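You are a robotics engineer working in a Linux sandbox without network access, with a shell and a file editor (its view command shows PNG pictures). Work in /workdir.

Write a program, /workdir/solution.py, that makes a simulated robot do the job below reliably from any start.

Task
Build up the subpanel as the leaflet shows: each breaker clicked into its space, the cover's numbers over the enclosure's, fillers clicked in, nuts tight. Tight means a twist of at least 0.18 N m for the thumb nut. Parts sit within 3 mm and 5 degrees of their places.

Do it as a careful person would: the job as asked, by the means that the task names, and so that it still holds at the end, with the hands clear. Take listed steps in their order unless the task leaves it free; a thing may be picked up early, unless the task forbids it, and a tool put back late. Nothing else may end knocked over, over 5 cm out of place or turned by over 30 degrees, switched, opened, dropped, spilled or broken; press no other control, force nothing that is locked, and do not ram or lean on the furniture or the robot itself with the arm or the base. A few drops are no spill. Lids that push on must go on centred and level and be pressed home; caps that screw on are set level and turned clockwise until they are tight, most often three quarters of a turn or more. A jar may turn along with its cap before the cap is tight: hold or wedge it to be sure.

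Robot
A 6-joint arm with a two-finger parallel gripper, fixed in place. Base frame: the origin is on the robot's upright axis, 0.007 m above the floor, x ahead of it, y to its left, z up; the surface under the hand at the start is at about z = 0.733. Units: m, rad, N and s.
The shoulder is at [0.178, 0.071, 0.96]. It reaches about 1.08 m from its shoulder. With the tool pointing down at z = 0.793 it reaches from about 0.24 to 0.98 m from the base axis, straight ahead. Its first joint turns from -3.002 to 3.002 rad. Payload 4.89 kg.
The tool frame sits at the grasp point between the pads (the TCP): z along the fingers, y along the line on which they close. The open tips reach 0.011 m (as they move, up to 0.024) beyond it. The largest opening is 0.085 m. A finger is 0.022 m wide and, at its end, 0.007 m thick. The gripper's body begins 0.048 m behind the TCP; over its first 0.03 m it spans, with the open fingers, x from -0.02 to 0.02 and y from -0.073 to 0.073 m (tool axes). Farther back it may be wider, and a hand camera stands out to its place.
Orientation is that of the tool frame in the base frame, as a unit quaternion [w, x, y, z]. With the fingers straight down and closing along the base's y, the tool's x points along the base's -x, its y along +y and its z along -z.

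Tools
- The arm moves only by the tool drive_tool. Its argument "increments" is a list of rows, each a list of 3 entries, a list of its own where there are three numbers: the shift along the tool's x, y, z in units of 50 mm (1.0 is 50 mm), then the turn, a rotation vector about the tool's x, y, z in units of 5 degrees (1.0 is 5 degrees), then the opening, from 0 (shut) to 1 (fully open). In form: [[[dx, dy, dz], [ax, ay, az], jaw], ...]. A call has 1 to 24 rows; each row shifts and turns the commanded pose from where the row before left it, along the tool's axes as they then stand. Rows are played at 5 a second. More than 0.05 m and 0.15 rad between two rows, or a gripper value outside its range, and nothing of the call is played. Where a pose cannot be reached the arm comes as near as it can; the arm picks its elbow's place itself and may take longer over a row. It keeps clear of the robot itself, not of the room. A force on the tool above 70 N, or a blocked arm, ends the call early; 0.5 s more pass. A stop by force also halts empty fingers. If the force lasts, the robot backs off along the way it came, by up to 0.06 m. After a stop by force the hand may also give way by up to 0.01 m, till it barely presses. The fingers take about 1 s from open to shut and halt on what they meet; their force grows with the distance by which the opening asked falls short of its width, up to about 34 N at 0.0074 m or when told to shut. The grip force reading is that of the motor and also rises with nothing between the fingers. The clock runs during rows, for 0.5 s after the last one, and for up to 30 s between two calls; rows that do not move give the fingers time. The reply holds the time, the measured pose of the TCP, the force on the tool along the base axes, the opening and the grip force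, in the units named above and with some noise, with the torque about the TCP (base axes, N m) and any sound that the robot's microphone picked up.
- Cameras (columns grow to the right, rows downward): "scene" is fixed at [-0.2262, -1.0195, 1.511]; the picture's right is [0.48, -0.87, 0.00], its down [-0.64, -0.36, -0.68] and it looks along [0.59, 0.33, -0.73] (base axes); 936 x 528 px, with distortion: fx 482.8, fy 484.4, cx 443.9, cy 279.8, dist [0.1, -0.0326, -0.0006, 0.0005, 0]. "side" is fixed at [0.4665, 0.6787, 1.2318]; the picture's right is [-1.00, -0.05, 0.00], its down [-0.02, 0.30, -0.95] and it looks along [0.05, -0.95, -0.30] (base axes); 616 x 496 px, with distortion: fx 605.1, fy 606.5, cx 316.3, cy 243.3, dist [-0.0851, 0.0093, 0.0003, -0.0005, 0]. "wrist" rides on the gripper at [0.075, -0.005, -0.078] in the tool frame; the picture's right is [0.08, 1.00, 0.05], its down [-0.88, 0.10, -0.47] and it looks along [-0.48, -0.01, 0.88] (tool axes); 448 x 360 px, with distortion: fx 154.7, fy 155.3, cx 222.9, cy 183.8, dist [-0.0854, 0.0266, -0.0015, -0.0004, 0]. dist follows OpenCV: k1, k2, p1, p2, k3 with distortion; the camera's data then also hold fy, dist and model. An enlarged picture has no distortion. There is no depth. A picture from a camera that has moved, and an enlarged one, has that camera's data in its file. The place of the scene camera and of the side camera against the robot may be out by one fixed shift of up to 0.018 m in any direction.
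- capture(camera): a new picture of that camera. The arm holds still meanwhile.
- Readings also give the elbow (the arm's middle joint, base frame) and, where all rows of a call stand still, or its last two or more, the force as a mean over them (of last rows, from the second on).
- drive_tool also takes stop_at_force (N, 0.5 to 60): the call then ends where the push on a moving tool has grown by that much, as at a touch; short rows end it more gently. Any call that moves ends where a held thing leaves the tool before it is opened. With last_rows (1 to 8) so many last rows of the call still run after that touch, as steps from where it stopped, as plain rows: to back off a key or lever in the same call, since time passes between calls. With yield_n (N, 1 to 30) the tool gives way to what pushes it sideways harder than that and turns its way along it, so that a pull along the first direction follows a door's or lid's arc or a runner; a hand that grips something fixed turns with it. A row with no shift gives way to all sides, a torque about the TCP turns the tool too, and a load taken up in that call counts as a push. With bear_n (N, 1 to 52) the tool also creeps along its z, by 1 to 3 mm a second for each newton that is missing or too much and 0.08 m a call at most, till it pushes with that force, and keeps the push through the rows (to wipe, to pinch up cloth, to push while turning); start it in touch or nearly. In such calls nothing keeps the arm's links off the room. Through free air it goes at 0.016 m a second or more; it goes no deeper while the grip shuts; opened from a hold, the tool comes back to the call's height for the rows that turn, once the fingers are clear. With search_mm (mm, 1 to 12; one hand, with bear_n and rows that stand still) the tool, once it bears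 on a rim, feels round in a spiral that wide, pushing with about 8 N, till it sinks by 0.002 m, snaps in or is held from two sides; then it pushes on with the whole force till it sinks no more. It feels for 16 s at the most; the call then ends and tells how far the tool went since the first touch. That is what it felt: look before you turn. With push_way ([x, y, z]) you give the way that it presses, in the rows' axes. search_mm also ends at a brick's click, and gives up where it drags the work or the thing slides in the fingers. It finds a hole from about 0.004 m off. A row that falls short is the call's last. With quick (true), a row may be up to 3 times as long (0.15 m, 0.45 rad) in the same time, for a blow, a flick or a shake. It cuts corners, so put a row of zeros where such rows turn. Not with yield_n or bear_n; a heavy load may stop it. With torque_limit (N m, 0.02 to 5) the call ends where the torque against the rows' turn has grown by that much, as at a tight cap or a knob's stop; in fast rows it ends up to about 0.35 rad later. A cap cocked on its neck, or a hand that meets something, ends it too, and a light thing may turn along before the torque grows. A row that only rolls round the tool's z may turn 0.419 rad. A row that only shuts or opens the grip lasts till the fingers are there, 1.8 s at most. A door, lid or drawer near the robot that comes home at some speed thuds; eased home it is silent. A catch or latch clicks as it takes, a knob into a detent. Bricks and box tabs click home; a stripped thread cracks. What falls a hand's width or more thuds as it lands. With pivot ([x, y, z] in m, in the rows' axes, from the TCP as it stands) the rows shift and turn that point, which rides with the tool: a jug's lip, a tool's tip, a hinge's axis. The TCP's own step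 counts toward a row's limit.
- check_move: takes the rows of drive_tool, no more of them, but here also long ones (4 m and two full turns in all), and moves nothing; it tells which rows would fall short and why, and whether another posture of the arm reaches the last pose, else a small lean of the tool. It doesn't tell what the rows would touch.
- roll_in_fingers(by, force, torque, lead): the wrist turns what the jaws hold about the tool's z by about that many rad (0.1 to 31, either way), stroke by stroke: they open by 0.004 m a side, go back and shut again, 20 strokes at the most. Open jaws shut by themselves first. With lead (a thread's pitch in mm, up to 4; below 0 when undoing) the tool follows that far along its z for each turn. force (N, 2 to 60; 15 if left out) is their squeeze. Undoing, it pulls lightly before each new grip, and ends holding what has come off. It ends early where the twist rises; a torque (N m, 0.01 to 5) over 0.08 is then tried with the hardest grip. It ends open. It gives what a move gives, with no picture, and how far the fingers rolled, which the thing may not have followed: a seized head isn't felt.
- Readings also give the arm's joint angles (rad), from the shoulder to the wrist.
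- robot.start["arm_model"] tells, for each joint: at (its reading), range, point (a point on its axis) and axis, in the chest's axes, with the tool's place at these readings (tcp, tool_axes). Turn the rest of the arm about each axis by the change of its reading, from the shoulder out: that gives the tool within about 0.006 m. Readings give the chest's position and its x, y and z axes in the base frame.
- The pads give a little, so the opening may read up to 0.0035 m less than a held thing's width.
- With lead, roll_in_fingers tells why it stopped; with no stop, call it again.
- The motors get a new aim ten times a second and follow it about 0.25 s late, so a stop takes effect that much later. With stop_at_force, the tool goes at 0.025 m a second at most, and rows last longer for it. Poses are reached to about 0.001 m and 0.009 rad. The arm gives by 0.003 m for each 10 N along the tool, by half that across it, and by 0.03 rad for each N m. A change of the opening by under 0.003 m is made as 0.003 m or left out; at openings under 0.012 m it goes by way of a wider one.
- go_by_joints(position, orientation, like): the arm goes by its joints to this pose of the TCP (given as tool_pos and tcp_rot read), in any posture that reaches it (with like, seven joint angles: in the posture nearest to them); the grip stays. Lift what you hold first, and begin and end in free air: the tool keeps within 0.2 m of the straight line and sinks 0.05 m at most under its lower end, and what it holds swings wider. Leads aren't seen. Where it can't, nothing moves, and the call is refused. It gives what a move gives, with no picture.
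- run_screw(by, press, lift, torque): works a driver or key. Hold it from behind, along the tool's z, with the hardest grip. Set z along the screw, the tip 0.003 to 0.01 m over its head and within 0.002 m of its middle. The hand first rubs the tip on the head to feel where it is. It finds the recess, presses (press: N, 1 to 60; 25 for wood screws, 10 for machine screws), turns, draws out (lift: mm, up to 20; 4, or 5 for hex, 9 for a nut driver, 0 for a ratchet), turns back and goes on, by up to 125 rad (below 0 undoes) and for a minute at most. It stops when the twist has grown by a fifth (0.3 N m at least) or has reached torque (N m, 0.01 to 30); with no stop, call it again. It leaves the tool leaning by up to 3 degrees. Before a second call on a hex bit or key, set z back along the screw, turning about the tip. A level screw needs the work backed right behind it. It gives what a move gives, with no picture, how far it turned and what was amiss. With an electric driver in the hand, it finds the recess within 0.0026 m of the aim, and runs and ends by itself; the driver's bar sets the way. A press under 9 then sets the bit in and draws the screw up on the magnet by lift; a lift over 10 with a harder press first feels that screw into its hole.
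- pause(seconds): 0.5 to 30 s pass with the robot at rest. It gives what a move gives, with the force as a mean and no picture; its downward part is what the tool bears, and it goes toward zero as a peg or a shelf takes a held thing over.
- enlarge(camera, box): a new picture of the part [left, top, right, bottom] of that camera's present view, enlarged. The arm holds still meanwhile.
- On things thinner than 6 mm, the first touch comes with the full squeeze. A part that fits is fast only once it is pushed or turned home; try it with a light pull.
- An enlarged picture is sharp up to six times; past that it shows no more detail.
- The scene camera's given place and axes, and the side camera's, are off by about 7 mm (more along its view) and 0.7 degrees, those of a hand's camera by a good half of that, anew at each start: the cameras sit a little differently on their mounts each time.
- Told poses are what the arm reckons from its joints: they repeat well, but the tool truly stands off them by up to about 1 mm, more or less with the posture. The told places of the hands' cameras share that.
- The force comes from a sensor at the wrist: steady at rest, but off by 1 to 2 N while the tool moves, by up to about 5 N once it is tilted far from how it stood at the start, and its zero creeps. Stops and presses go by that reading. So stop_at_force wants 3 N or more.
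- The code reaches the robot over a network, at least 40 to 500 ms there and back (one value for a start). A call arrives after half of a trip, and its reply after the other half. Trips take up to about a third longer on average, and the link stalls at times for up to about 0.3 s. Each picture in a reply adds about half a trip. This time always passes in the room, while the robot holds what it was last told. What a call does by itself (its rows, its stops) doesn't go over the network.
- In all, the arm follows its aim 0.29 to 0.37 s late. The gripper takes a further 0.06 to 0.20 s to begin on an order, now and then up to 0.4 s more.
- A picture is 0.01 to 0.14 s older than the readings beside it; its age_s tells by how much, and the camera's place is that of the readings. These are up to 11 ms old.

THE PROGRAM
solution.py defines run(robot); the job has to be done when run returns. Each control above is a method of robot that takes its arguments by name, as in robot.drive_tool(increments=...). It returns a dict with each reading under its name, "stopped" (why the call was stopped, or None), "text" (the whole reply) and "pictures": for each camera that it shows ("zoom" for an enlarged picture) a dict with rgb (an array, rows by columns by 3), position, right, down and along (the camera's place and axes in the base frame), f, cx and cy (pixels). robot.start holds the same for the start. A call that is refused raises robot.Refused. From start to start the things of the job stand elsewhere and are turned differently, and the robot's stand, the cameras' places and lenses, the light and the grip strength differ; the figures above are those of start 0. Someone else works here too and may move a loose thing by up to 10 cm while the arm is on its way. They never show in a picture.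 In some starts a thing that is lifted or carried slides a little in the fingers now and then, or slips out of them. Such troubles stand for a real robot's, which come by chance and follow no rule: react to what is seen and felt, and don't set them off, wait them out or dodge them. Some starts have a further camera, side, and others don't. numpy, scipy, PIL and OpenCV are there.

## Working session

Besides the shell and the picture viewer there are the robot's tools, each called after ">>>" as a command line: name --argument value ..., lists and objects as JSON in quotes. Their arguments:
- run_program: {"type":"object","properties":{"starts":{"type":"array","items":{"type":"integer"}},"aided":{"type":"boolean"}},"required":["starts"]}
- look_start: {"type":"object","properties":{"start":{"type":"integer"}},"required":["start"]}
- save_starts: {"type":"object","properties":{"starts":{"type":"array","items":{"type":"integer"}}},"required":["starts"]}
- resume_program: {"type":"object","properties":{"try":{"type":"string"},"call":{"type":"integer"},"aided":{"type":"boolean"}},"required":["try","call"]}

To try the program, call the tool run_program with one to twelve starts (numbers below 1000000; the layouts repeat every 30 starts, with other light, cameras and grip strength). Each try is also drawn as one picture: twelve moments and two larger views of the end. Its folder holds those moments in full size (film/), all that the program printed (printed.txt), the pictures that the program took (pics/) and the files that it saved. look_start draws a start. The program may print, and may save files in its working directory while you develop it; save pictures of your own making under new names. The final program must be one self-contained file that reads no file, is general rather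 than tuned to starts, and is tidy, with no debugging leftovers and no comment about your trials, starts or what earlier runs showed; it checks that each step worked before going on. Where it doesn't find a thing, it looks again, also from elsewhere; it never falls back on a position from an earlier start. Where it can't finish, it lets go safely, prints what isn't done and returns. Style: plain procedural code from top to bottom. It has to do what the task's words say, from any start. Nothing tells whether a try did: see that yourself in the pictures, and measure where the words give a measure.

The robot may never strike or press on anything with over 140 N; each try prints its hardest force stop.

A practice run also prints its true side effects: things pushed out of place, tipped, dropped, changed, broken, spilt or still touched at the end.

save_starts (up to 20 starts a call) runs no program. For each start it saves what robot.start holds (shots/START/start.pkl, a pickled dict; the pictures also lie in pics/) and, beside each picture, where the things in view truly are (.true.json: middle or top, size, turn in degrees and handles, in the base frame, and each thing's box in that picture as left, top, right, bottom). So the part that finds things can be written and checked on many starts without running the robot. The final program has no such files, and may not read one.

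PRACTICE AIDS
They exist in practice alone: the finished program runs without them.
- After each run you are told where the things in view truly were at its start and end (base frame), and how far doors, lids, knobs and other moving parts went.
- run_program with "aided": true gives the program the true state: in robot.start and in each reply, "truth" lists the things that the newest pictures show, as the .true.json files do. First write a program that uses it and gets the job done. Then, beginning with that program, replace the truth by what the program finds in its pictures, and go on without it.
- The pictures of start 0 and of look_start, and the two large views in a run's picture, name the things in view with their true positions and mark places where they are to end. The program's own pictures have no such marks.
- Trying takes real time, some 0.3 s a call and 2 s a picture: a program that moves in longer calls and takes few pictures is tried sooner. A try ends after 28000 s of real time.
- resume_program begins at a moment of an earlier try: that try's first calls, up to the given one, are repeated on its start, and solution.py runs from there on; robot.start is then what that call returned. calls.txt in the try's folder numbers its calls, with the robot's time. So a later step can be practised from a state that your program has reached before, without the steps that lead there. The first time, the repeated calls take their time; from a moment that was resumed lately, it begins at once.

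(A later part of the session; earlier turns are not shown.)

```bash
cd /workdir; wc -l src/*; cat build.sh; cat v/m.sh; cat v/show.sh
```

```text
   19 src/00_head.py
   71 src/10_geom.py
   75 src/15_shapes.py
   86 src/20_arm.py
   35 src/22_grips.py
   38 src/25_colour.py
  163 src/30_edges.py
  115 src/35_search.py
   60 src/40_move.py
   85 src/42_room.py
   51 src/45_cam.py
  205 src/50_find.py
  174 src/52_scene.py
  124 src/55_fallen.py
  129 src/60_plan.py
  154 src/65_handle.py
  143 src/70_fit.py
   78 src/80_rescue.py
   34 src/90_run.py
 1839 total
#!/bin/bash
# build.sh [dev files...]
cd /workdir; cat src/[0-9]*.py "$@" > solution.py; python3 -m py_compile solution.py
m () 
{ 
    awk -v a=$2 -v b=$3 '$2>=a && $2<=b' runs/$1/moves.txt | tr -s ' ' | sed 's/stopped in row/R/; s/; the comm.*//; s/T \[[^]]*\]//' | cut -c1-135;
    echo
}
#!/bin/bash
# show.sh run t0 t1
awk -v a=$2 -v b=$3 '$1>=a && $1<=b' /workdir/runs/$1/log.txt | grep -v "find_parts\|do_job\|press_home\|heard snap${4:+\|$4}" | sed 's/stopped in row/R/g; s/; the commanded.*//; s/up\[0. 0. 1.\]//; s/PRINT Trouble with the/!!/; s/measure_//; s/ c[0-9]* / /' | tr -s ' ' | cut -c1-110
```

```bash
cd /workdir; v/show.sh 024_start61 990 1040; . v/m.sh; m 024_start61 1010 1030; v/show.sh 024_start87 975 1030;  m 024_start87 995 1020
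```

```text
 991 touch_down v73 9.8 [-0.4 0.1 1. ]
 996 touch_down v73 12.0 [ 0. -0.2 1.4]
 1002 touch_down v73 10.6 [-0.4 0.4 0.8]
 1008 touch_down v73 11.9 [0.1 0. 1.1]
 1015 touch_down v73 6.2 [-0.4 1.4 1.4]
 1039 panel v74 enclosure sh 0.87 [ 723.5 -267.8 741.7] h-12.6 
464 1010 settle [ 760. -276.7 839. ] F [-0.4 0.2 -0.7]  gap 40.8 
465 1011 settle [ 760.2 -277.8 838.8] F [-0.2 0.2 -0.1]  gap 40.8 
466 1015 touch_down [ 760.2 -277.1 828.4] F [-0.4 1.4 1.4]  gap 40.8 R 12: the force on the tool changed by as much as was asked
467 1016 press_home [ 759.9 -277.3 828.5] F [-2.3 4. 7. ]  gap 40.8 
468 1017 press_home [ 760. -277.3 828.5] F [-5.6 5.3 13. ]  gap 40.8 
469 1019 press_home [ 760.2 -276.9 828.1] F [-6.4 7.4 18.2]  gap 40.8 
470 1020 press_home [ 760.1 -275.9 827.4] F [-3. 8.8 21.3]  gap 40.8 
471 1021 press_home [ 760.3 -275.7 827.2] F [-7.4 11.7 29.8]  gap 40.8 
472 1023 press_home [ 760. -276.2 821.6] F [-4.4 0.4 2.2]  gap 40.8 R 1: the force on the tool passed its limit at 79 N (the readings a
473 1024 press_home [ 760. -276.2 821.6] F [-5.6 -0.3 1.7]  gap 40.8 
474 1026 set_gap [ 760.2 -276. 821.6] F [-0.3 0. 0.3]  gap 56.4 
475 1028 let_go [ 760.8 -275.8 851.5] F [ 0.1 0.7 -0.3]  gap 56.4 
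476 1030 let_go [ 760.9 -275.2 881.4] F [-1.2 0.2 0.2]  gap 56.4 

 978 close_on v88 cover [ 826.5 -490.5 738.6] h-204.0 w5 z[ 0. 0. -1.] gap 5.8
 984 held v89 sh 0.86 [ 0.2 0.2 -0.4] [ 0.4 -0.3 -0.1]
 993 touch_down v89 0.9 [ 1.1 0.3 -1.3]
 1000 panel v90 cover sh 0.83 [ 911.8 -166.8 796.7] h-87.3 
 1009 call 522 heard None stopped R 1: the force on the tool passed its limit at 70 N (the readings are from a
 1011 close_on v90 cover [ 911.8 -166.8 796.7] h-87.3 w5 z[ 0. 0. -1.] gap 5.8
 1022 slide v90 [866.8 -46.8 796.7] h-87.3 
 1025 panel v91 cover sh 0.75 [869.1 -47.2 796.7] h-88.2 
 1028 locate v92 filler 0.018 sh 0.96 sc 0.92 [-0.9 0.1 0. ] [0. 0. 3.]
515 996 let_go [ 859.3 -168.4 855. ] F [ 1.6 0.1 -0.7]  gap 22.0 
516 997 let_go [ 858.4 -169.2 884.7] F [ 1.5 0.4 -0.2]  gap 22.0 
517 1000 travel [ 841.6 -130.4 938.8] F [0.2 0.1 1.6]  gap 22.0 
519 1004 travel [ 859.9 -170. 884.7] F [1.1 0.1 0. ]  gap 22.0 
520 1008 close_on [ 859.9 -169.4 823.6] F [1.5 0.2 0.3]  gap 22.0 
521 1009 settle [ 860. -169.4 823.9] F [1.7 0.2 0.2]  gap 22.0 
522 1011 set_gap [ 859.8 -169.3 823.4] F [0.7 0.1 0.8]  gap 5.8 R 1: the force on the tool passed its limit at 70 N (the readings are f
523 1016 slide [819.1 -59.2 823.3] F [ 3.1 -2.6 0.5]  gap 5.8 
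524 1018 slide [816.1 -50.5 823.2] F [ 2. -4.5 0.4]  gap 5.8 
525 1018 slide [816.7 -50.3 823. ] F [ 0.2 -2.3 0.3]  gap 5.8 
526 1020 set_gap [816.6 -50.4 824.3] F [1.3 0.8 0.4]  gap 22.0 
```

```bash
cd /workdir; cat src/65_handle.py src/70_fit.py src/90_run.py src/40_move.py
```

```text
# ---------------------------------------------------------------- taking and putting down

def is_holding(cell, grip):
    return max(grip["width"] - 5 * MM, grip["width"] / 4) < cell["reading"]["finger_gap"] < grip["width"] + 2.5 * MM


def close_on(cell, thing, grip):
    """Go in to a part from the backed-off pose, and close the fingers on it."""
    tool = thing["pose"] @ grip["spin"] @ grip["pose"]
    if not drive(cell, [tool], step=0.004, stop_at_force=7)["stopped"]:
        settle(cell, tool)
    elif norm(tool[:3, 3] - cell["tool"][:3, 3]) > 8 * MM:
        raise RuntimeError("the fingers met something on their way to it")
    set_gap(cell, 0)
    if not is_holding(cell, grip):
        raise RuntimeError("the fingers missed it")


def take_hold(cell, thing, grip):
    close_on(cell, thing, grip)
    cell["things"] = others(cell, thing)
    cell["held"] = {"kind": thing["kind"], "grip": grip, "in hand": inv(grip["pose"]), "from": thing.get("from", thing["pose"])}


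def pick_up(cell, thing, grip):
    take_hold(cell, thing, grip)
    below = cell["aim"]
    stopped = drive(cell, [shift(0.03 * Z) @ below], step=0.005, stop_at_force=22)["stopped"]
    if stopped and cell["reading"]["contact_force"][2] < -8:
        drive(cell, [below], step=0.004, stop_at_force=30)
    if stopped or not is_holding(cell, grip):
        set_gap(cell, grip["opening"])
        raise RuntimeError("it stuck, or slipped out of the fingers")


def let_go(cell):
    """Open the fingers a little and draw them back."""
    cell["held"] = None
    set_gap(cell, cell["reading"]["finger_gap"] + 0.016)
    drive(cell, [cell["aim"] @ shift(-0.03 * Z)], step=0.01)
    drive(cell, [within_reach(cell["arm"], cell["aim"] @ shift(-0.03 * Z))])


def touch_down(cell, tool, force):
    """Lower the hand gently toward a pose until it pushes with this force; return how far above the pose that was."""
    for height, step in ((0.02, 0.004), (-(2 + 0.5 * force) * MM, 0.0015)):
        if cell["aim"][2, 3] > tool[2, 3] + height + MM:
            if drive(cell, [shift(height * Z) @ tool], step=step, stop_at_force=force)["stopped"]:
                break
    if not is_holding(cell, cell["held"]["grip"]):
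        raise RuntimeError("it slipped out of the fingers")
    return cell["tool"][2, 3] - tool[2, 3]


def put_down(cell, pose):
    """Set the held part on the table."""
    held = cell["held"]
    tool = pose @ held["grip"]["spin"] @ held["grip"]["pose"]
    travel(cell, shift(0.03 * Z) @ tool)
    touch_down(cell, tool, 5)
    let_go(cell)
    cell["things"].append(dict(kind=held["kind"], pose=pose))


def slide(cell, thing, grip, pose):
    """Slide the loose cover or the panel over the table."""
    close_on(cell, thing, grip)
    change = pose @ inv(thing["pose"])
    stopped = drive(cell, [change @ cell["aim"]], step=0.005, swing=0.03, stop_at_force=45)["stopped"]
    drive(cell, [cell["tool"]])
    let_go(cell)
    if stopped:
        raise RuntimeError("it would not slide")
    move_thing(cell, thing, pose)


def hover_for(cell, thing, grip):
    """Bring the open hand before a part; return whether it had to go far for that."""
    goal, before = backed_off(cell, thing["pose"] @ grip["spin"] @ grip["pose"]), cell["aim"]
    cell["gap"] = grip["opening"]
    travel(cell, goal)
    return norm(goal[:3, 3] - before[:3, 3]) > 0.025 or norm(turn_between(before, goal)) > 0.35


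def shift_panel(cell, is_good=lambda pose: True):
    """Slide the panel to the nearest good pose at which the hand can stand upright over every free seat."""
    def in_reach(pose):
        places = apply(pose @ inv(panel["pose"]), seats) + 0.03 * Z
        return all(spare_reach(cell["arm"], hand_pose(place, bearing_of(cell, place))) > 0.015 for place in places)

    panel = the_panel(cell)
    seats = [(seat_of(cell, job) @ cell["grips"][job["kind"]][0]["pose"])[:3, 3] for job in cell["jobs"] if job["onto"] == panel["kind"]]
    plan = sliding_place(cell, panel, possible_grips(cell, panel), lambda pose: is_good(pose) and in_reach(pose))
    if not plan:
        raise RuntimeError("it is out of reach")
    hover_for(cell, panel, plan[0])
    slide(cell, panel, *plan)
    check_panel(cell)


def make_room(cell, thing, job):
    """Move aside the loose part, or else the panel, that keeps the hand from a part."""
    def distance(pose):
        return clearance(obstacles(cell, [{**the_panel(cell), "pose": pose}]), np.r_[place[:2], pose[2, 3], 0][None])

    place, cleared = apply(thing["pose"], bounds(cell["shapes"][thing["kind"]]["boxes"]).mean(0)), dict(cell)
    loose = [other for other in others(cell, thing) if other["kind"] in SMALL and not other.get("fitted")]
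    for other in sorted(loose, key=lambda other: norm(other["pose"][:3, 3] - place))[:4]:
        cleared["things"] = others(cleared, other)
        if plan_move(cleared, thing, job):
            return set_straight(cell, other, 0)
    wanted = distance(the_panel(cell)["pose"]) + 0.04
    shift_panel(cell, lambda pose: distance(pose) > wanted)


def approach(cell, job):
    """Go to the handiest part for a job and measure it; return it with its grip and the pose to move it to first."""
    choice = [thing for thing in cell["things"] if thing["kind"] == job["kind"] and not thing.get("fitted")]
    if not choice:
        raise RuntimeError("it was not found")
    choice.sort(key=lambda thing: norm(thing["pose"][:3, 3] - cell["aim"][:3, 3]) - thing["pose"][2, 2])
    thing, plan = next(((thing, plan) for thing in choice for plan in [plan_move(cell, thing, job)] if plan), (choice[0], None))
    if plan:
        hover_for(cell, thing, plan[0])
    else:
        place = thing["pose"][:3, 3]
        hover_over(cell, place, bearing_of(cell, place) + np.array([-90, 90]) * DEG)
    for _ in range(3):
        measure_part(cell, thing)
        plan = plan_move(cell, thing, job)
        if not plan:
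            make_room(cell, thing, job)
            plan = plan_move(cell, thing, job)
        if not plan:
            raise RuntimeError("no way to grip it was found")
        if not hover_for(cell, thing, plan[0]):
            break
    return thing, *plan


def fetch(cell, job):
    """Get a part for a job into the hand, after standing it up or moving it into reach where that is needed."""
    for _ in range(8):
        thing, grip, target = approach(cell, job)
        if target is None:
            return pick_up(cell, thing, grip)
        if thing["kind"] == "cover":
            slide(cell, thing, grip, target)
        else:
            pick_up(cell, thing, grip)
            put_down(cell, target)
    raise RuntimeError("it would not stay upright")


# ---------------------------------------------------------------- fitting

SNUG, TIGHT = 0.2, 0.34  # N m, a little and well over the twist that is asked
FIRM = 58               # N, the hardest press
RUN_DOWN = 24           # rad; a nut that resists before it has turned so far is not down yet


def bring_over_seat(cell, job):
    """Carry the held part over its seat, measure both, and return the tool's pose with the part home."""
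    held, kind = cell["held"], job["kind"]
    spin, seat, boxes = seating(cell, job, held["grip"]), seat_of(cell, job), cell["shapes"][kind]["boxes"]
    rise = max(cell["table"] + HOVER - seat[2, 3], 0.03)
    ahead = shift(0.015 * X * (kind == "filler"))       # its white edge is then seen against the dark opening
    travel(cell, within_reach(cell["arm"], shift(rise * Z) @ seat @ spin @ held["grip"]["pose"] @ ahead))
    points = apply(cell["tool"] @ held["in hand"], bounds(boxes, 0.015))
    views = [look(cell, points if kind in POLES else np.vstack([points, apply(seat, bounds(boxes))]))]
    measure_held(cell, views[0])
    if kind != "cover":
        views.append(look(cell, apply(seat, corners([box(0.2, 0.12, 0)]))))
        views = [screened(view, [(cell["tool"] @ held["in hand"], boxes)]) for view in views]
        measure_panel(cell, views, [4])
    if kind == "nut":
        measure_stud(cell, views[0], job)
    if kind not in POLES or norm(seat_of(cell, job)[:3, 3] - seat[:3, 3]) > 2 * MM:
        seat = seat_of(cell, job)
    return seat @ spin @ inv(held["in hand"])


def press_home(cell):
    """Press down in small steps until the part clicks, then ease off."""
    for _ in range(14):
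        if cell["clicked"] or cell["reading"]["contact_force"][2] > FIRM:
            break
        drive(cell, [shift(-3 * MM * Z) @ cell["aim"]])
    drive(cell, [shift((cell["tool"][2, 3] - cell["aim"][2, 3]) * Z) @ cell["aim"]], step=0.005)
    return cell["clicked"]


def set_in(cell, job, home):
    """Lower the held part into its seat, feeling round for it where it lands on a rim."""
    kind, axes = job["kind"], seat_of(cell, job)[:3, :3]
    clear, entered, force = {"cover": (22, 7, 7), "filler": (10, 3.3, 5), "nut": (20, 11, 5)}.get(kind, (17, 7, 12))
    aside = 3 * MM * axes[:, 0] * (kind in POLES or kind == "filler")
    drive(cell, [within_reach(cell["arm"], shift(aside + (cell["aim"][2, 3] - home[2, 3]) * Z) @ home)])
    if drive(cell, [shift(aside + clear * MM * Z) @ home], step=0.004, stop_at_force=6)["stopped"]:
        raise RuntimeError("it met something above its seat")
    cell["clicked"] = False
    for offset in grid(0 * Z, 2.7 * MM, 1.3 * MM):
        tool = shift(axes @ offset + aside / 6) @ home
        settle(cell, shift(clear * MM * Z) @ tool)
        if touch_down(cell, tool, force) < entered * MM:
            if kind in ("cover", "nut") or press_home(cell):
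                return tool
        drive(cell, [shift(clear * MM * Z) @ tool], step=0.006)
    raise RuntimeError("it would not go into its seat")


def free_rolls(cell, home):
    """The longest run of wrist angles through which the hand can turn about a stud."""
    room, hand, now = obstacles(cell, [the(cell, "leaflet")]), hand_balls(cell, 0.04) + [0, 0, 0, 0.002], posture_of(cell["arm"], home)[5]
    runs = itertools.groupby(np.linspace(-2.8, 2.8, 29), lambda roll: is_free(cell, room, [home @ turn((roll - now) * Z)], hand))
    return np.array(max((list(run) for free, run in runs if free), key=len)) - now


def stroke(cell, home, rolls, idle):
    """Turn the gripped nut through the rolls, in short steps once it resists; return the angle and whether it is tight.

    It also counts as tight when the pads slip round it again and again at more than the twist that is asked.
    """
    angle, slips, wary = rolls[0], 0, 2
    while angle < rolls[-1] - 0.15:
        angles = [angle + 0.05] if wary else np.arange(angle, rolls[-1], 0.12)[1:25]
        poses = [home @ turn(roll * Z) for roll in angles]
        reply = drive(cell, poses) if wary else drive(cell, poses, torque_limit=0.2)
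        twist = reply["ft_torque"][2] - idle["ft_torque"][2]
        angle = max(angle, rolls[0] + reply["joint angles"][6] - idle["joint angles"][6]) if reply["stopped"] else angles[-1]
        wary = 4 if reply["stopped"] or twist > 0.12 else max(wary - 1, 0)
        slips += twist > SNUG
        if twist > TIGHT or slips > 15:
            return angle - rolls[0], True
    return angle - rolls[0], False


def tighten(cell, job, home):
    """Run the nut down its stud stroke by stroke, until it is tight; the fingertips stay just clear of the cover."""
    grip = cell["held"]["grip"]
    home = shift((seat_of(cell, job) @ grip["pose"] - home)[2, 3] * Z + MM * Z) @ home
    rolls = free_rolls(cell, home)
    for _ in range(int(60 / np.ptp(rolls)) + 2):
        set_gap(cell, grip["opening"])
        drive(cell, swing_path(cell["arm"], cell["aim"], home @ turn(rolls[0] * Z)))
        idle = settle(cell, cell["aim"])
        set_gap(cell, 0)
        if not is_holding(cell, grip):
            raise RuntimeError("it fell off its stud")
        push = np.subtract(cell["reading"]["contact_force"], idle["contact_force"]) * [1, 1, 0]
        home = shift(np.clip(push * 0.12, -1.5, 1.5) * MM) @ home
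        angle, tight = stroke(cell, home, rolls, idle)
        job["turned"] += angle
        if tight and job["turned"] > RUN_DOWN:
            return
    set_gap(cell, grip["opening"])
    raise RuntimeError("it would not run down and tighten")


def lies_in_seat(cell, thing, job):
    offset, middle = inv(seat_of(cell, job)) @ thing["pose"], bounds(cell["shapes"][job["kind"]]["boxes"]).mean(0)
    along, _, up, _ = offset.diagonal()
    aligned = {"nut": abs(up), "filler": min(abs(along), up)}.get(job["kind"], min(along, up))
    return thing["kind"] == job["kind"] and aligned > 0.995 and norm((apply(offset, middle) - middle) / [3, 3, 8]) < MM


def carry_on(cell, thing, job):
    """Grip a part that was left in its seat, press it home, and return the tool's pose with the part home."""
    thing["pose"] = seat_of(cell, job)
    grip = next((grip for grip in possible_grips(cell, thing) if grip["final"]), None)
    if not grip:
        raise RuntimeError("no way to grip it was found")
    hover_for(cell, thing, grip)
    take_hold(cell, thing, grip)
    if job["kind"] not in ("cover", "nut"):
        cell["clicked"] = False
        press_home(cell)
    return thing["pose"] @ grip["spin"] @ grip["pose"]


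def do_job(cell, job):
    kind, left = job["kind"], [thing for thing in cell["things"] if lies_in_seat(cell, thing, job)]
    if left:
        home = carry_on(cell, left[0], job)
    else:
        if not final_grips(cell, job):
            shift_panel(cell)
        fetch(cell, job)
        home, job["turned"] = set_in(cell, job, bring_over_seat(cell, job)), 0.0
    if kind == "nut":
        tighten(cell, job, home)
    let_go(cell)
    cell["things"].append(dict(kind=kind, pose=seat_of(cell, job), fitted=True))
    cell["jobs"].pop(0)
    check_panel(cell)


# ---------------------------------------------------------------- the job

def set_up(robot):
    """All that the program knows, in one dictionary."""
    cell = dict(robot=robot, arm=measure_arm(robot.start), correction=np.eye(4), gap=OPEN, table=0.74,
                things=[], jobs=None, held=None, clicked=False, ground=np.zeros((0, 3)))
    take_reading(cell, robot.start)
    cell["aim"] = cell["tool"]
    cell["mount"] = inv(cell["tool"]) @ camera_pose(robot.start["pictures"]["wrist"])
    set_size(cell, MM)
    return cell


def run(robot):
    cell, failures = set_up(robot), 0
    while cell["jobs"] != [] and failures < 7:
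        try:
            if cell["jobs"] is None:
                take_stock(cell, failures)
            else:
                if failures:
                    look_again(cell, failures - 1)
                do_job(cell, cell["jobs"][0])
            failures = 0
        except (RuntimeError, robot.Refused) as trouble:
            failures += 1
            print(f"Trouble with the {cell['jobs'][0]['kind'] if cell['jobs'] else 'survey'}: {trouble}")
            empty_hand(cell)
    if cell["jobs"] == []:
        print("The subpanel is built.")
    else:
        print("Not done:", ", ".join(job["kind"] for job in cell["jobs"] or []) or "the whole job")


# ---------------------------------------------------------------- moving

def take_reading(cell, reply):
    w, x, y, z = reply["tcp_rot"]
    cell["tool"] = make_pose(Rotation.from_quat([x, y, z, w]).as_matrix(), reply["tool_pos"])
    cell["reading"] = reply
    cell["clicked"] |= any(word in str(reply.get("heard")) for word in ("snap", "click"))
    return reply


def drive(cell, poses, step=0.045, swing=0.14, **options):
    """Drive the commanded pose through these poses in straight lines, and return the last reply."""
    rows, before = [], cell["aim"]
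    for pose in poses:
        way, twist = pose[:3, 3] - before[:3, 3], turn_between(before, pose)
        count = int(max(1, np.ceil(norm(way) / step), np.ceil(norm(twist) / swing)))
        for k in range(count):
            axes = (before @ turn(twist * k / count))[:3, :3]
            rows.append([(way @ axes / count / 0.05).tolist(), (twist / count / (5 * DEG)).tolist(), cell["gap"] / OPEN])
        before = pose
    for first in range(0, len(rows), 24):
        reply = take_reading(cell, cell["robot"].drive_tool(increments=rows[first:first + 24], **options))
        if reply["stopped"]:
            break
    cell["aim"] = cell["tool"] if reply["stopped"] or "bear_n" in options else before
    return reply


def set_gap(cell, gap):
    cell["gap"] = float(np.clip(gap, 0, OPEN))
    return drive(cell, [cell["aim"]])


def swing_path(arm, first, last):
    """Tool poses on the way from one to another, all in reach and within the wrist's range."""
    begin, end = posture_of(arm, first), posture_of(arm, last)
    shares = np.linspace(0, 1, 9)
    rough = [tool_at(arm, begin + share * (end - begin)) for share in shares]
    count = max(max(norm(b[:3, 3] - a[:3, 3]) / 0.041, norm(turn_between(a, b)) / 0.135) for a, b in zip(rough, rough[1:]))
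    path = []
    for share in np.linspace(0, 1, int(8 * count) + 2)[1:]:
        posture = begin + share * (end - begin)
        posture[2] += (1 - share) * first[2, 3] + share * last[2, 3] - tool_at(arm, posture)[2, 3]
        posture[1] = min(posture[1], np.sqrt(arm["reach"] ** 2 - posture[2] ** 2))
        path.append(tool_at(arm, posture))
    return path


def settle(cell, pose):
    """Go straight to a pose in free air, and correct what the readings show to be left."""
    reply = drive(cell, [pose])
    for _ in range(2):
        miss = pose[:3, 3] - cell["tool"][:3, 3]
        if reply["stopped"] or abs(miss).max() < 0.65 * MM:
            break
        cell["aim"] = shift(-miss * (abs(miss) > 0.55 * MM)) @ pose
        reply = drive(cell, [pose])
    return reply
```

```bash
cd /workdir; v/show.sh 024_start67 195 262; echo; v/show.sh 024_start67 575 640; echo; v/show.sh 024_start67 808 870; echo; v/show.sh 024_start78 810 870; echo; v/show.sh 024_start85 1262 1325
```

```text
 198 panel v28 enclosure sh 0.90 [513.3 430.7 749. ] h-30.1 
 201 locate v29 red 0.018 sh 0.82 sc 0.80 [ 0. -0.7 0.9] [ 3.3 0. -0. ]
 218 close_on v29 red [677.9 542.7 761.6] h-90.0 up[-1. -0. 0.] w75 z[ 1. 0. -0.] gap 0.0
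 218 !! red: the fingers missed it

 579 panel v69 enclosure sh 0.87 [513.4 431.1 749. ] h-30.1 
 585 locate v70 blue 0.018 sh 0.90 sc 0.83 [ 0. -3.8 1.6] [-6. -0. -0.]
 596 close_on v70 blue [521.4 606.4 761.6] h-180.9 up[-1. -0. 0.] w68 z[0.9 0.5 0. ] gap 76.4
 596 !! blue: the fingers missed it

 815 locate v115 blue 0.018 sh 0.88 sc 0.85 [ 0. -4.1 1.5] [-5.4 -0. -0. ]
 828 close_on v115 blue [525. 607.2 761.6] h-179.3 up[-1. -0. 0.] w68 z[0.9 0.5 0. ] gap 76.8
 828 !! blue: the fingers missed it
 870 panel v127 enclosure sh 0.91 [513.4 431. 749. ] h-30.1 

 812 panel v65 enclosure sh 0.90 [ 648. -263.9 742.8] h-96.0 
 818 locate v66 blue 0.018 sh 0.98 sc 0.81 [-0. 0.6 -0.8] [-0.9 0. -0. ]
 831 close_on v66 blue [716.2 206.3 754. ] h-193.6 up[1. 0. 0.] w67 z[-0.9 0. -0.5] gap 0.0
 831 !! blue: the fingers missed it

 1265 panel v84 cover sh 0.95 [ 743.2 -319. 797.7] h-102.9 
 1269 locate v85 nut 0.018 sh 0.89 sc 0.92 [ 0.2 -0.3 0. ] [ 0. 0. -2.9]
 1282 close_on v85 nut [ 509.9 -369.7 732.2] h-157.6 w26 z[ 0. 0. -1.] gap 0.0
 1282 !! nut: the fingers missed it
```

```bash
cd /workdir; v/show.sh 024_start87 250 310; echo; v/show.sh 024_start89 598 660; echo; v/show.sh 024_start61 795 860; echo; v/show.sh 024_start83 932 1000; echo; v/show.sh 024_start82 960 1180 | grep -v touch_down
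```

```text
 250 panel v33 enclosure sh 0.93 [ 908.1 -165.6 738.6] h-87.3 
 257 locate v34 red 0.018 sh 0.93 sc 0.83 [0. 0.4 1.8] [-0.7 -0. 0. ]
 269 close_on v34 red [851.3 118.7 749.9] h26.6 up[1. 0. 0.] w67 z[-0.7 0. -0.7] gap 0.0
 269 !! red: the fingers missed it

 604 locate v50 yellow 0.018 sh 0.87 sc 0.86 [-0. -0.6 -1.2] [-0.9 0. -0. ]
 618 close_on v50 yellow [647.7 269.6 743.7] h-78.0 up[1. 0. 0.] w68 z[-0.7 0. -0.7] gap 8.5
 618 !! yellow: the fingers missed it

 801 panel v55 enclosure sh 0.84 [ 723.2 -267.4 741.7] h-12.7 
 805 locate v56 blue 0.018 sh 0.82 sc 0.89 [ 0. -0.3 -0.3] [-1.4 0. -0. ]
 813 close_on v56 blue [781. 129.1 754. ] h-188.2 up[1. 0. 0.] w73 z[-1. 0. -0.] gap 85.2
 813 !! blue: the fingers met something on their way to it

 939 panel v79 enclosure sh 0.92 [ 732.9 -205.6 742.3] h-96.1 
 944 locate v80 blue 0.018 sh 0.90 sc 0.87 [ 0. -4.2 3.2] [ -0. 6.5 179.9]
 952 close_on v80 blue [811.1 236. 754.4] h59.3 up[1. 0. 0.] w72 z[-0.7 0. -0.7] gap 85.3
 952 !! blue: the fingers met something on their way to it

 965 panel v73 cover sh 0.99 [776.4 -59.2 806.9] h-112.2 
 968 locate v74 filler 0.018 sh 0.91 sc 0.92 [-1. 0.7 0. ] [0. 0. 0.8]
 980 close_on v74 filler [ 702.6 -288. 748.4] h-38.6 w7 z[ 0. 0. -1.] gap 7.7
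 985 held v75 sh 0.78 [ 2.4 -0.1 0.6] [-0.1 -8.7 -0.1]
 985 panel v76 cover sh 0.99 [776.9 -59.6 806.9] h-112.3 
 1094 !! filler: it would not go into its seat
 1110 put_down v76 [ 702.6 -288. 748.4] h-38.6 
 1157 panel v88 cover sh 0.98 [775.8 -63. 806.9] h-112.3 
 1164 locate v89 filler 0.018 sh 0.69 sc 0.92 [0.2 0.8 0. ] [0. 0. 5.1]
 1171 locate v90 filler 0.018 sh 0.60 sc 0.93 [-1.5 0.8 0. ] [ 0. 0. -1.7]
```

```bash
cd /workdir; . v/m.sh; v/show.sh 024_start67 195 330| grep -v touch_down; m 024_start67 200 225; v/show.sh 024_start67 590 960| grep -v touch_down;  m 024_start67 585 600; cat src/22_grips.py; sed -n 1,40p src/15_shapes.py
```

```text
 198 panel v28 enclosure sh 0.90 [513.3 430.7 749. ] h-30.1 
 201 locate v29 red 0.018 sh 0.82 sc 0.80 [ 0. -0.7 0.9] [ 3.3 0. -0. ]
 218 close_on v29 red [677.9 542.7 761.6] h-90.0 up[-1. -0. 0.] w75 z[ 1. 0. -0.] gap 0.0
 218 !! red: the fingers missed it
 266 panel v41 enclosure sh 0.92 [513.3 430.6 749. ] h-30.2 
 309 fit_freely v49 nut 19 [173.7 434.1 762.1] [44.6 35. 36. 46.4]
92 201 travel [680. 516.8 869.5] F [0.1 0.2 0.1]  gap 85.1 
94 202 travel [677.5 517. 869.8] F [0.5 0.6 0.3]  gap 85.1 
95 208 close_on [677.9 517. 778.4] F [-0.1 0.8 0.8]  gap 85.1 
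96 209 close_on [677.5 516.9 770.9] F [0.1 0.2 0.6]  gap 85.1 
97 210 settle [677.6 517. 771.2] F [0. 0.3 1.1]  gap 85.1 
98 211 settle [678.3 514.7 769.1] F [-0.2 0.5 0.6]  gap 85.1 
99 212 settle [677.5 515.5 770. ] F [0.1 1. 0.4]  gap 85.1 
100 218 set_gap [678.2 516.2 772.7] F [-0.8 -0.4 5.7]  gap 0.0 
101 219 set_gap [678.1 516.2 773.1] F [-1.1 0.9 1.1]  gap 16.0 
102 221 let_go [678. 516. 800.4] F [0.1 0.7 0.2]  gap 16.0 
103 222 let_go [678. 516. 830.8] F [0. 0.5 0. ]  gap 16.0 
104 225 raise_hand [677.9 516.1 929.7] F [ 0.4 0.7 -0.1]  gap 16.0 

 596 close_on v70 blue [521.4 606.4 761.6] h-180.9 up[-1. -0. 0.] w68 z[0.9 0.5 0. ] gap 76.4
 596 !! blue: the fingers missed it
 647 panel v82 enclosure sh 0.92 [513.3 430.9 749. ] h-30.2 
 687 fit_freely v90 nut 19 [174.1 434.9 761.4] [45.9 41. 40.3 46.6]
 718 fit_freely v98 nut 8 [174.1 434.9 761.4] [68.2 37.2 37. 67.4]
 718 as_it_lies v98 nut False [-294.5 -169.6 -0.2] h-193.8 up[-0. -0. 1.]
 718 fit_freely v98 nut 19 [ 85.3 521.9 799. ] [5.8 6.2 6.2 6. ]
 718 fit_freely v98 nut 19 [459.4 252.4 763.6] [27.7 27. 26.4 28.4]
 755 fit_freely v106 nut 8 [459.4 252.4 763.6] [10.1 13.7 13.6 10.8]
 755 fit_freely v106 nut 19 [136.7 779.4 808.7] [7.6 7. 7.3 9.5]
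 755 fit_freely v106 nut 19 [ 85.3 521.9 799. ] [5.8 6.2 6.2 6. ]
 755 fit_freely v106 nut 19 [459.4 252.4 763.6] [27.7 27. 26.4 28.4]
 798 fit_freely v114 nut 8 [459.4 252.4 763.6] [29.7 14.9 15. 29.7]
 798 fit_freely v114 nut 19 [136.7 779.4 808.7] [7.6 7. 7.3 9.5]
 815 locate v115 blue 0.018 sh 0.88 sc 0.85 [ 0. -4.1 1.5] [-5.4 -0. -0. ]
 828 close_on v115 blue [525. 607.2 761.6] h-179.3 up[-1. -0. 0.] w68 z[0.9 0.5 0. ] gap 76.8
 828 !! blue: the fingers missed it
 870 panel v127 enclosure sh 0.91 [513.4 431. 749. ] h-30.1 
 904 fit_freely v135 blue 19 [382.8 671.2 773.2] [74.1 10.7 9.9 74. 74. -7.5 -7.3 73.9]
 936 fit_freely v143 blue 8 [382.8 671.2 773.2] [70.8 5. 5. 65.1 65.4 -3.7 -2.8 71. ]
 936 as_it_lies v143 blue False [-223.6 176.5 12.9] h68.8 up[ 1. 0. -0.]
 936 fit_freely v143 blue 19 [491.1 596.3 774.9] [62.7 14.1 13.4 62.7 62.9 -4.5 -4.5 61.6]
279 585 travel [493.5 643.8 862.5] F [-0.3 0. 2.3]  gap 84.0 
281 587 travel [488.6 644.2 862.1] F [0.1 0.8 1.4]  gap 84.0 
282 592 close_on [487.9 595.8 779. ] F [0.1 0.2 1.1]  gap 84.0 
283 593 close_on [487.9 594.2 776.1] F [0.2 1.2 2.6]  gap 84.0 
284 594 settle [487.8 594.3 776.2] F [0.3 1.3 2.2]  gap 84.0 
285 596 set_gap [487.6 594.4 776.5] F [0.5 0.6 4.4]  gap 76.4 
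286 597 set_gap [487.5 594.4 775.3] F [0.2 0.7 2.1]  gap 85.1 
287 599 let_go [487.7 609.3 801.4] F [0.6 0.5 1.1]  gap 85.1 
288 600 let_go [488.4 624.1 828. ] F [0. 0.3 1.5]  gap 85.1 



def make_grips(unit):
    """For each part, the ways to hold it: the tool's pose in its frame, the width, and whether it can be fitted so."""
    steep, aslant, around = (0, 8, -8, 16, -16), (0, 15, -15, 30, -30, 45, -45), range(-180, 180, 15)
    # Each row: the closing axis, the width, the fingertips' place, its shift with the lean, the depth, the leans.
    table = {colour: [(Y, 40, (0, 0, SHOULDER + 2), (14, 0, 12), 0, steep),
                      *[(Y, 72, (0, 0, 26), (0, 0, 0), depth, around) for depth in (6, 0)],
                      (Y, 40, (0, 0, SHOULDER + 2), (0, 0, 12), 0, range(-90, 91, 15)),
                      (X, 2 * half_width(colour), (0, 0, 26), (0, 0, 0), 0, around),
                      *[(Z, HEAD, (0, y, HEAD / 2), (0, 0, 0), 0, around) for y in (10, 20)]] for colour in POLES}
    table["cover"] = [(axis, width, (0, 56 * side, SHEET + 2), (0, 0, 12), 0, leans)
                      for axis, width, leans in ((Y, 5.8, steep), (Y, 5.8, aslant), (X, 59.4, aslant)) for side in SIDES]
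    table["enclosure"] = [(Y, 2.1, (x, 79 * side, RIM - 14), (0, 0, 0), 0, aslant) for x in (0, -70, 70) for side in SIDES]
    table["filler"] = [(Y, 7.4, (0, 0, 9), (0, 0, 12), 0, steep), (Y, 7.4, (0, 0, 9), (0, 0, 12), 0, aslant),
                       (X, 15.4, (0, 0, 9), (0, 0, 12), 0, aslant), (Y, 48, (0, 0, 6), (0, 0, 0), 1, around),
                       *[(X, 24.4, (0, y, 6), (0, 0, 0), 2, around) for y in (0, -15, 15)]]
    table["nut"] = [(Y, 24.7, (0, 0, 5), (0, 0, 0), 0, steep[:1]),
                    *[(Y, 24.7, (x * s, 0, z), (0, 0, 0), 0, [lean * s]) for s in SIDES for x, z, lean in (
                        (0, 6, 20), (5, 4.8, 15), (-1.6, 10.2, 45), (-3, 9, 90), (-3, 9, 70), (-3, 9, 110),
                        (-1.6, 4.1, 135), (0, 11, 180), (4, 9, 165))],
                    (Z, 14.3, (0, 0, 7.15), (0, 0, 0), 1, [180])]
    grips = {kind: [] for kind in table}
    for kind, rows in table.items():
        alike = {"filler": 2, "nut": 24}.get(kind, 1)
        for axis, width, place, offset, depth, leans in rows:
            down = -X if axis is Z else -Z
            for lean, side, k in itertools.product(leans, SIDES, range(alike)):
                tips = shift((place + abs(np.sin(lean * DEG)) * np.array(offset)) * unit) @ turn(lean * DEG * axis)
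                hand = make_pose(np.c_[np.cross(side * axis, down), side * axis, down], 0)
                if side == 1 or alike == 1 or axis is Z:
                    grips[kind].append(dict(pose=tips @ hand @ shift((depth * unit - tip_reach(width * unit)) * Z),
                                            spin=turn(2 * np.pi * k / alike * Z), width=width * unit,
                                            opening=min(width * unit + 0.016, OPEN), final=set(leans) <= set(steep)))
    return grips


# ---------------------------------------------------------------- the parts (mm, scaled to the size seen)

PITCH = 25.4            # from one space to the next
SPACES = 12
PAN = 8.2               # height on which the breakers seat
RIM = 62.0              # height on which the cover lies
STUD_TOP = 78.0
STUDS = [(-167, -60), (167, 60), (167, -60), (-167, 60)]
SHEET = 2.0             # the cover's thickness
PLUG = 4.8              # how far a filler reaches into the cover
SHOULDER, HEAD = 47.0, 65.0
POLES = {"red": 1, "blue": 1, "yellow": 1, "green": 2}
SMALL = ["green", "red", "blue", "yellow", "nut", "filler"]
EASEL = 60 * DEG        # the leaflet's slope
PLAN = (133.4, 44.1, 0)  # the middle of the leaflet's drawing from above
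PLAN_SCALE = 0.3365
SIDES = (-1, 1)


def space_x(index):
    return (index - (SPACES - 1) / 2) * PITCH


def half_width(colour):
    return POLES[colour] * PITCH / 2 - 0.6


def make_shapes(unit):
    """Each kind of part as boxes and upright drums (x, y, bottom, top, radius), with its origin at its foot."""
    shapes = {colour: dict(boxes=[box(half_width(colour), 36, (0, SHOULDER)),
                                  box(half_width(colour), 20, (SHOULDER, HEAD)),
                                  box(toggle, (-12.6, -4.4), (HEAD, 73))], dark=(0, 2))
              for colour, toggle in (("red", 4), ("blue", 4), ("yellow", 6), ("green", 18))}
    walls = ([box(180, (77.9 * s, 80 * s), (0, RIM)) for s in SIDES]
             + [box((177.9 * s, 180 * s), 80, (0, RIM)) for s in SIDES]
             + [box((156 * s, 180 * s), 80, (RIM - 2, RIM)) for s in SIDES] + [box(180, 80, (0, 3))])
    studs = [box((x - 2, x + 2), (y - 2, y + 2), (RIM, STUD_TOP)) for x, y in STUDS]
    shapes["enclosure"] = dict(boxes=walls + studs + [box(156, 40, (0, PAN))],
```

```bash
cd /workdir; . v/m.sh; v/show.sh 024_start67 0 590| grep -v "touch_down\|panel"; v/show.sh 024_start67 930 1150| grep -v touch_down; ls runs/024_start67; cat v/core.py | head -80
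```

```text
 9 find_large v2 enclosure 0.86
 36 find_large v13 cover 0.86
 36 find_large v13 leaflet 0.78
 66 calibrate v21 0.88 [4.2 3.3 1.3] unit 1.0394 table 0.7490 [513.4 431.2 749. ] h-30.0 
 92 read_leaflet v22 0.86 ggrrbyybrbff
 115 locate v23 green 0.018 sh 0.78 sc 0.60 [ 0. -6.5 8.3] [ -0. 28.1 177.8]
 121 locate v24 green 0.018 sh 0.77 sc 0.78 [0. 0.3 1.5] [0.1 0. 0. ]
 134 close_on v24 green [314.6 817.7 774.8] h87.3 up[1. 0. 0.] w75 z[-0.7 0. -0.7] gap 75.2
 150 put_down v24 [312.7 779.7 749. ] h-210.0 
 153 locate v25 green 0.018 sh 0.96 sc 0.71 [ 0.3 -1.7 0. ] [0. 0. 0.1]
 163 close_on v25 green [313.3 781.4 749. ] h-209.9 w42 z[ 0. 0. -1.] gap 41.4
 172 held v26 sh 0.92 [-0.4 0.5 1. ] [ 0. 0. -0.1]
 201 locate v29 red 0.018 sh 0.82 sc 0.80 [ 0. -0.7 0.9] [ 3.3 0. -0. ]
 218 close_on v29 red [677.9 542.7 761.6] h-90.0 up[-1. -0. 0.] w75 z[ 1. 0. -0.] gap 0.0
 218 !! red: the fingers missed it
 309 fit_freely v49 nut 19 [173.7 434.1 762.1] [44.6 35. 36. 46.4]
 340 fit_freely v57 nut 8 [173.7 434.1 762.1] [63.4 33.7 34.4 63.4]
 340 as_it_lies v57 nut False [-295. -169.2 -0.1] h-246.6 up[-0. -0. 1.]
 340 fit_freely v57 nut 19 [ 92. 521.3 808.4] [9.2 8. 8.3 9.1]
 340 fit_freely v57 nut 19 [460.1 252.6 764.5] [23.6 24.1 22.7 23.3]
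 340 fit_freely v57 nut 19 [134. 778.6 809.7] [10.4 10.4 9. 10. ]
 340 fit_freely v57 nut 19 [ 92. 521.3 808.4] [9.2 8. 8.3 9.1]
 340 fit_freely v57 nut 19 [460.1 252.6 764.5] [23.6 24.1 22.7 23.3]
 340 fit_freely v57 nut 19 [134. 778.6 809.7] [10.4 10.4 9. 10. ]
 372 locate v58 red 0.018 sh 0.76 sc 0.84 [0. 3.7 0. ] [1.8 0. 0. ]
 386 close_on v58 red [303.2 419.4 761.6] h38.3 up[1. 0. 0.] w75 z[-1. 0. -0.] gap 74.9
 399 put_down v58 [289. 396. 761.6] h0.0 up[1. 0. 0.]
 406 locate v59 red 0.018 sh 0.73 sc 0.81 [0. 0.2 0.7] [0.4 0. 0. ]
 417 close_on v59 red [288.3 396.1 761.6] h0.4 up[1. 0. 0.] w75 z[-0.7 0. -0.7] gap 74.9
 432 put_down v59 [265.4 380.9 749. ] h-30.0 
 434 locate v60 red 0.018 sh 0.84 sc 0.73 [-0.3 -0.1 0. ] [ 0. 0. -0.3]
 442 close_on v60 red [265.1 381. 749. ] h-30.3 w42 z[ 0. 0. -1.] gap 41.4
 447 held v61 sh 0.86 [ 0.6 0.4 -0.1] [ 0. 0. -0.4]
 479 locate v64 red 0.018 sh 0.79 sc 0.74 [ 0. -1.5 2.5] [-5.1 -0. -0. ]
 492 close_on v64 red [613.6 604.5 761.6] h-268.8 up[1. 0. 0.] w75 z[-1. 0. -0.] gap 74.9
 506 put_down v64 [587.9 581.8 761.6] h-210.0 up[1. 0. 0.]
 508 locate v65 red 0.018 sh 0.73 sc 0.83 [ 0. -0.4 -1.3] [-0.7 0. -0. ]
 519 close_on v65 red [587. 582.8 761.6] h-210.7 up[1. 0. 0.] w75 z[-0.7 0. -0.7] gap 74.9
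 534 put_down v65 [619.6 563.4 749. ] h-240.0 
 536 locate v66 red 0.018 sh 0.95 sc 0.70 [ 0.3 -0.7 0. ] [0. 0. 0.6]
 545 close_on v66 red [620. 564. 749.] h-239.4 w42 z[ 0. 0. -1.] gap 41.4
 555 held v67 sh 0.90 [ 0.1 -0. 0.3] [ 0. 0. -0.3]
 585 locate v70 blue 0.018 sh 0.90 sc 0.83 [ 0. -3.8 1.6] [-6. -0. -0.]
 936 fit_freely v143 blue 8 [382.8 671.2 773.2] [70.8 5. 5. 65.1 65.4 -3.7 -2.8 71. ]
 936 as_it_lies v143 blue False [-223.6 176.5 12.9] h68.8 up[ 1. 0. -0.]
 936 fit_freely v143 blue 19 [491.1 596.3 774.9] [62.7 14.1 13.4 62.7 62.9 -4.5 -4.5 61.6]
 971 fit_freely v151 blue 8 [491.1 596.3 774.9] [52.8 5.4 7.5 55.5 55.5 -1.2 -1.1 53. ]
 971 as_it_lies v151 blue False [-76.2 161.6 13. ] h32.5 up[ 1. 0. -0.]
 971 fit_freely v151 blue 19 [272.7 534.2 773.7] [78.1 4.6 3.4 79.8 81.9 -7.7 -7.6 80. ]
 1009 fit_freely v159 blue 8 [272.7 534.2 773.7] [67.5 2.9 2.6 73. 73.6 -3. -3. 67.8]
 1009 as_it_lies v159 blue False [-245.1 -7. 13.3] h54.6 up[ 1. -0. -0.]
 1009 fit_freely v159 nut 19 [140. 775. 792.4] [6.8 7.5 7.3 7.8]
 1009 fit_freely v159 nut 19 [176.7 435. 765. ] [44. 37.4 37.1 40.9]
 1050 fit_freely v167 nut 8 [176.7 435. 765. ] [63.5 33.8 33.4 64.2]
 1050 as_it_lies v167 nut False [-295. -169.6 -0.5] h-249.4 up[-0. 0. 1.]
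 1050 fit_freely v167 nut 19 [140. 775. 792.4] [6.8 7.5 7.3 7.8]
 1050 fit_freely v167 nut 19 [ 81.4 527. 811. ] [9.8 6.6 8.7 9.6]
 1050 fit_freely v167 nut 19 [460.5 239.3 764.8] [39.8 36.9 37.6 34.6]
 1091 fit_freely v175 nut 8 [460.5 239.3 764.8] [38.3 20.4 19.7 38.4]
 1091 as_it_lies v175 nut False [ 51.2 -200.1 -0.4] h-7.0 up[-0. 0. 1.]
 1091 fit_freely v175 nut 19 [140. 775. 792.4] [6.8 7.5 7.3 7.8]
 1091 fit_freely v175 nut 19 [ 81.4 527. 811. ] [9.8 6.6 8.7 9.6]
 1091 fit_freely v175 nut 19 [463.5 280.9 766.8] [32.5 31.4 32.5 30.9]
 1135 fit_freely v183 nut 8 [463.5 280.9 766.8] [57.2 32. 32.5 56.9]
 1135 as_it_lies v183 nut False [ 29.7 -157. -0.2] h74.6 up[-0. 0. 1.]
 1144 locate v184 blue 0.018 sh 0.83 sc 0.88 [ 0. -0.1 -0.1] [0. 0. 0.]
calls.txt
film
film.png
log.txt
moves.txt
pics
printed.txt
solution.py
views.pkl
import glob
exec(''.join(open(f).read() for f in sorted(glob.glob('/workdir/src/[0-9]*.py'))))
import pickle
from util import mont,bgr
def mk(v):
    rgb=v['rgb']
    return dict(rgb=rgb,tone=cv2.GaussianBlur((rgb.astype(np.float32)/255)**.7,(0,0),.7),pose=make_pose(np.c_[v['right'],v['down'],v['along']],v['position']),f=v['f'],centre=np.array([v['cx'],v['cy']])-.5,screens=[])
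def draw(view,items,sc=2,g=.6,im=None,col=(0,255,0)):
    if im is None: im=cv2.resize(bgr(view,g),None,fx=sc,fy=sc,interpolation=cv2.INTER_CUBIC)
    for shape,pose in items:
        eye=apply(inv(pose),view['pose'][:3,3])
        P=outline(shape,eye,max(norm(eye),.08)/view['f']*4)[0];P=apply(pose,P);P=P[in_sight(view,P)]
        for u in project(view,P): cv2.circle(im,tuple((((u+.5)*sc-.5)*16).astype(int)),12,col,-1,cv2.LINE_AA,4)
    return im
np.set_printoptions(precision=2,suppress=True,linewidth=200)
class R: pass
def tr(st,name): return [t for t in st if name in t['name']]
def tpose(t): return shift([*t['centre'][:2],t['foot_top_z'][0]])@turn(t['yaw']*DEG*Z)
def load(path):
    import truth,re
    d=pickle.load(open(path+'/views.pkl','rb'));r=R();r.start=d['start'];cell=set_up(r);views=[]
    for l in d['log']:
        cell['reading']={'finger_gap':l['gap']};v=make_view(cell,l['picture']);v['rgb']=l['picture']['rgb'];v['tag']=l['tag'];v['tool']=l['tool'];views.append(v)
    return cell,views,truth.things(int(re.findall(r'start(\d+)',path)[0])%30)
RUNS=sorted(glob.glob('/workdir/runs/00[78]_*'))
PAL=np.array([[60,90,130],[0,0,0],[200,200,200],[55,55,55],[90,90,90],[0,0,0],[0,0,255],[255,80,0],[0,255,255],[0,255,0]])
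def tintim(v): return np.clip(np.tensordot(v['tints'],PAL,(0,0)),0,255).astype(np.uint8)
def true_refs(views,T):
    S=[v for v in views if v['tag']=='survey'];E=tpose(tr(T,'encl')[0]);z=E[2,3];u=tr(T,'encl')[0]['size'][0]/360
    def feat(P): return tint_of(np.vstack([sample(v['colours'],project(v,P)[None])[0][in_sight(v,P)] for v in S]))
    g=np.random.default_rng(0)
    C=np.array([t['centre'] for t in T]);P=C[g.integers(len(C),size=3000)]+g.normal(0,.06,(3000,3));P[:,2]=z
    return np.median(feat(P),0),np.median(feat(apply(E,np.array([[s*168,y,62] for s in SIDES for y in range(-40,40,5)])*u)),0)
def calibrated(p):
    r=pickle.load(open('/workdir/v/cal1.pkl','rb'))[p];cell,views,T=load(p);n=r['n']
    cell['correction']=nudge(n[:6]);cell['mount']=cell['mount']@cell['correction'];cell['unit']=norm(r['E'][:3,0])*MM;cell['table']=r['E'][2,3]
    cell['wood'],cell['grey']=true_refs(views,T)
    for v in views: v['pose']=v['told']@cell['correction'];sort_tints(v,cell['wood'],cell['grey'])
    for k in 'EC': cell[k]=shift(r[k][:3,3])@turn(heading(r[k][:3,0])*Z)
    cell['shapes']=make_shapes(cell['unit']);cell['marks']=make_marks(cell['unit'])
    return cell,views,T
from scipy.optimize import least_squares
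import functools
@functools.lru_cache(4)
def rec(run): return pickle.load(open(glob.glob('/workdir/runs/%s/views.pkl'%run)[0],'rb'))
@functools.lru_cache(8)
def sized(u):
    c={};set_size(c,u);return c
def at(run,n,state=None):
    """cell and view for picture n"""
    d=rec(run);l=d['log'][n];r=R();r.start=d['start']
    st=l['state'] if state is None else d['end'] if state=='end' else d['log'][state]['state']
    cell={**st,**sized(st['unit']),'robot':r,'reading':{'finger_gap':l['gap']},'tool':l['state']['tool']}
    cell['things']=[dict(t) for t in cell['things']]
    g=cell.get('ground',np.zeros((0,3)));cell['ground']=ConvexHull(g[:,0]).equations if g.ndim==3 else g
    p=dict(l['picture']);p['rgb']=cv2.imdecode(p['rgb'],1);v=make_view(cell,p);v['rgb']=p['rgb'];v['tag']=l['tag'];v['truth']=l['truth'];v['n']=n
    return cell,v
def tags(run,tag): return [i for i,l in enumerate(rec(run)['log']) if l['tag']==tag]
def items(cell): return [(cell['shapes'][t['kind']],t['pose']) for t in cell['things'] if t['kind']!='camera']
def lab(im,s): cv2.putText(im,str(s),(3,14),0,.5,(0,255,255),1);return im
import sys
def runs(pats): return [r.split('/')[-1] for a in pats for r in sorted(glob.glob('/workdir/runs/'+a)) if glob.glob(r+'/views.pkl')]
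def spy(name,call):
    """locals of function name at return"""
    out={}
    def t(f,e,a):
        if f.f_code.co_name!=name:return
        f.f_trace_lines=False
        def loc(fr,ev,a):
            if ev=='return': out.update(fr.f_locals)
            return loc
        return loc
    sys.settrace(t)
    try: out['ret']=call()
    except RuntimeError as e: out['err']=str(e)
    finally: sys.settrace(None)
    return out
def target(cell,v):
    L=[t for t in cell['things'] if t['kind'] in cell['grips'] and not t.get('fitted')]
    return min(L,key=lambda t:norm(project(v,apply(t['pose'],bounds(cell['shapes'][t['kind']]['boxes']).mean(0)))-[224,180]))
```

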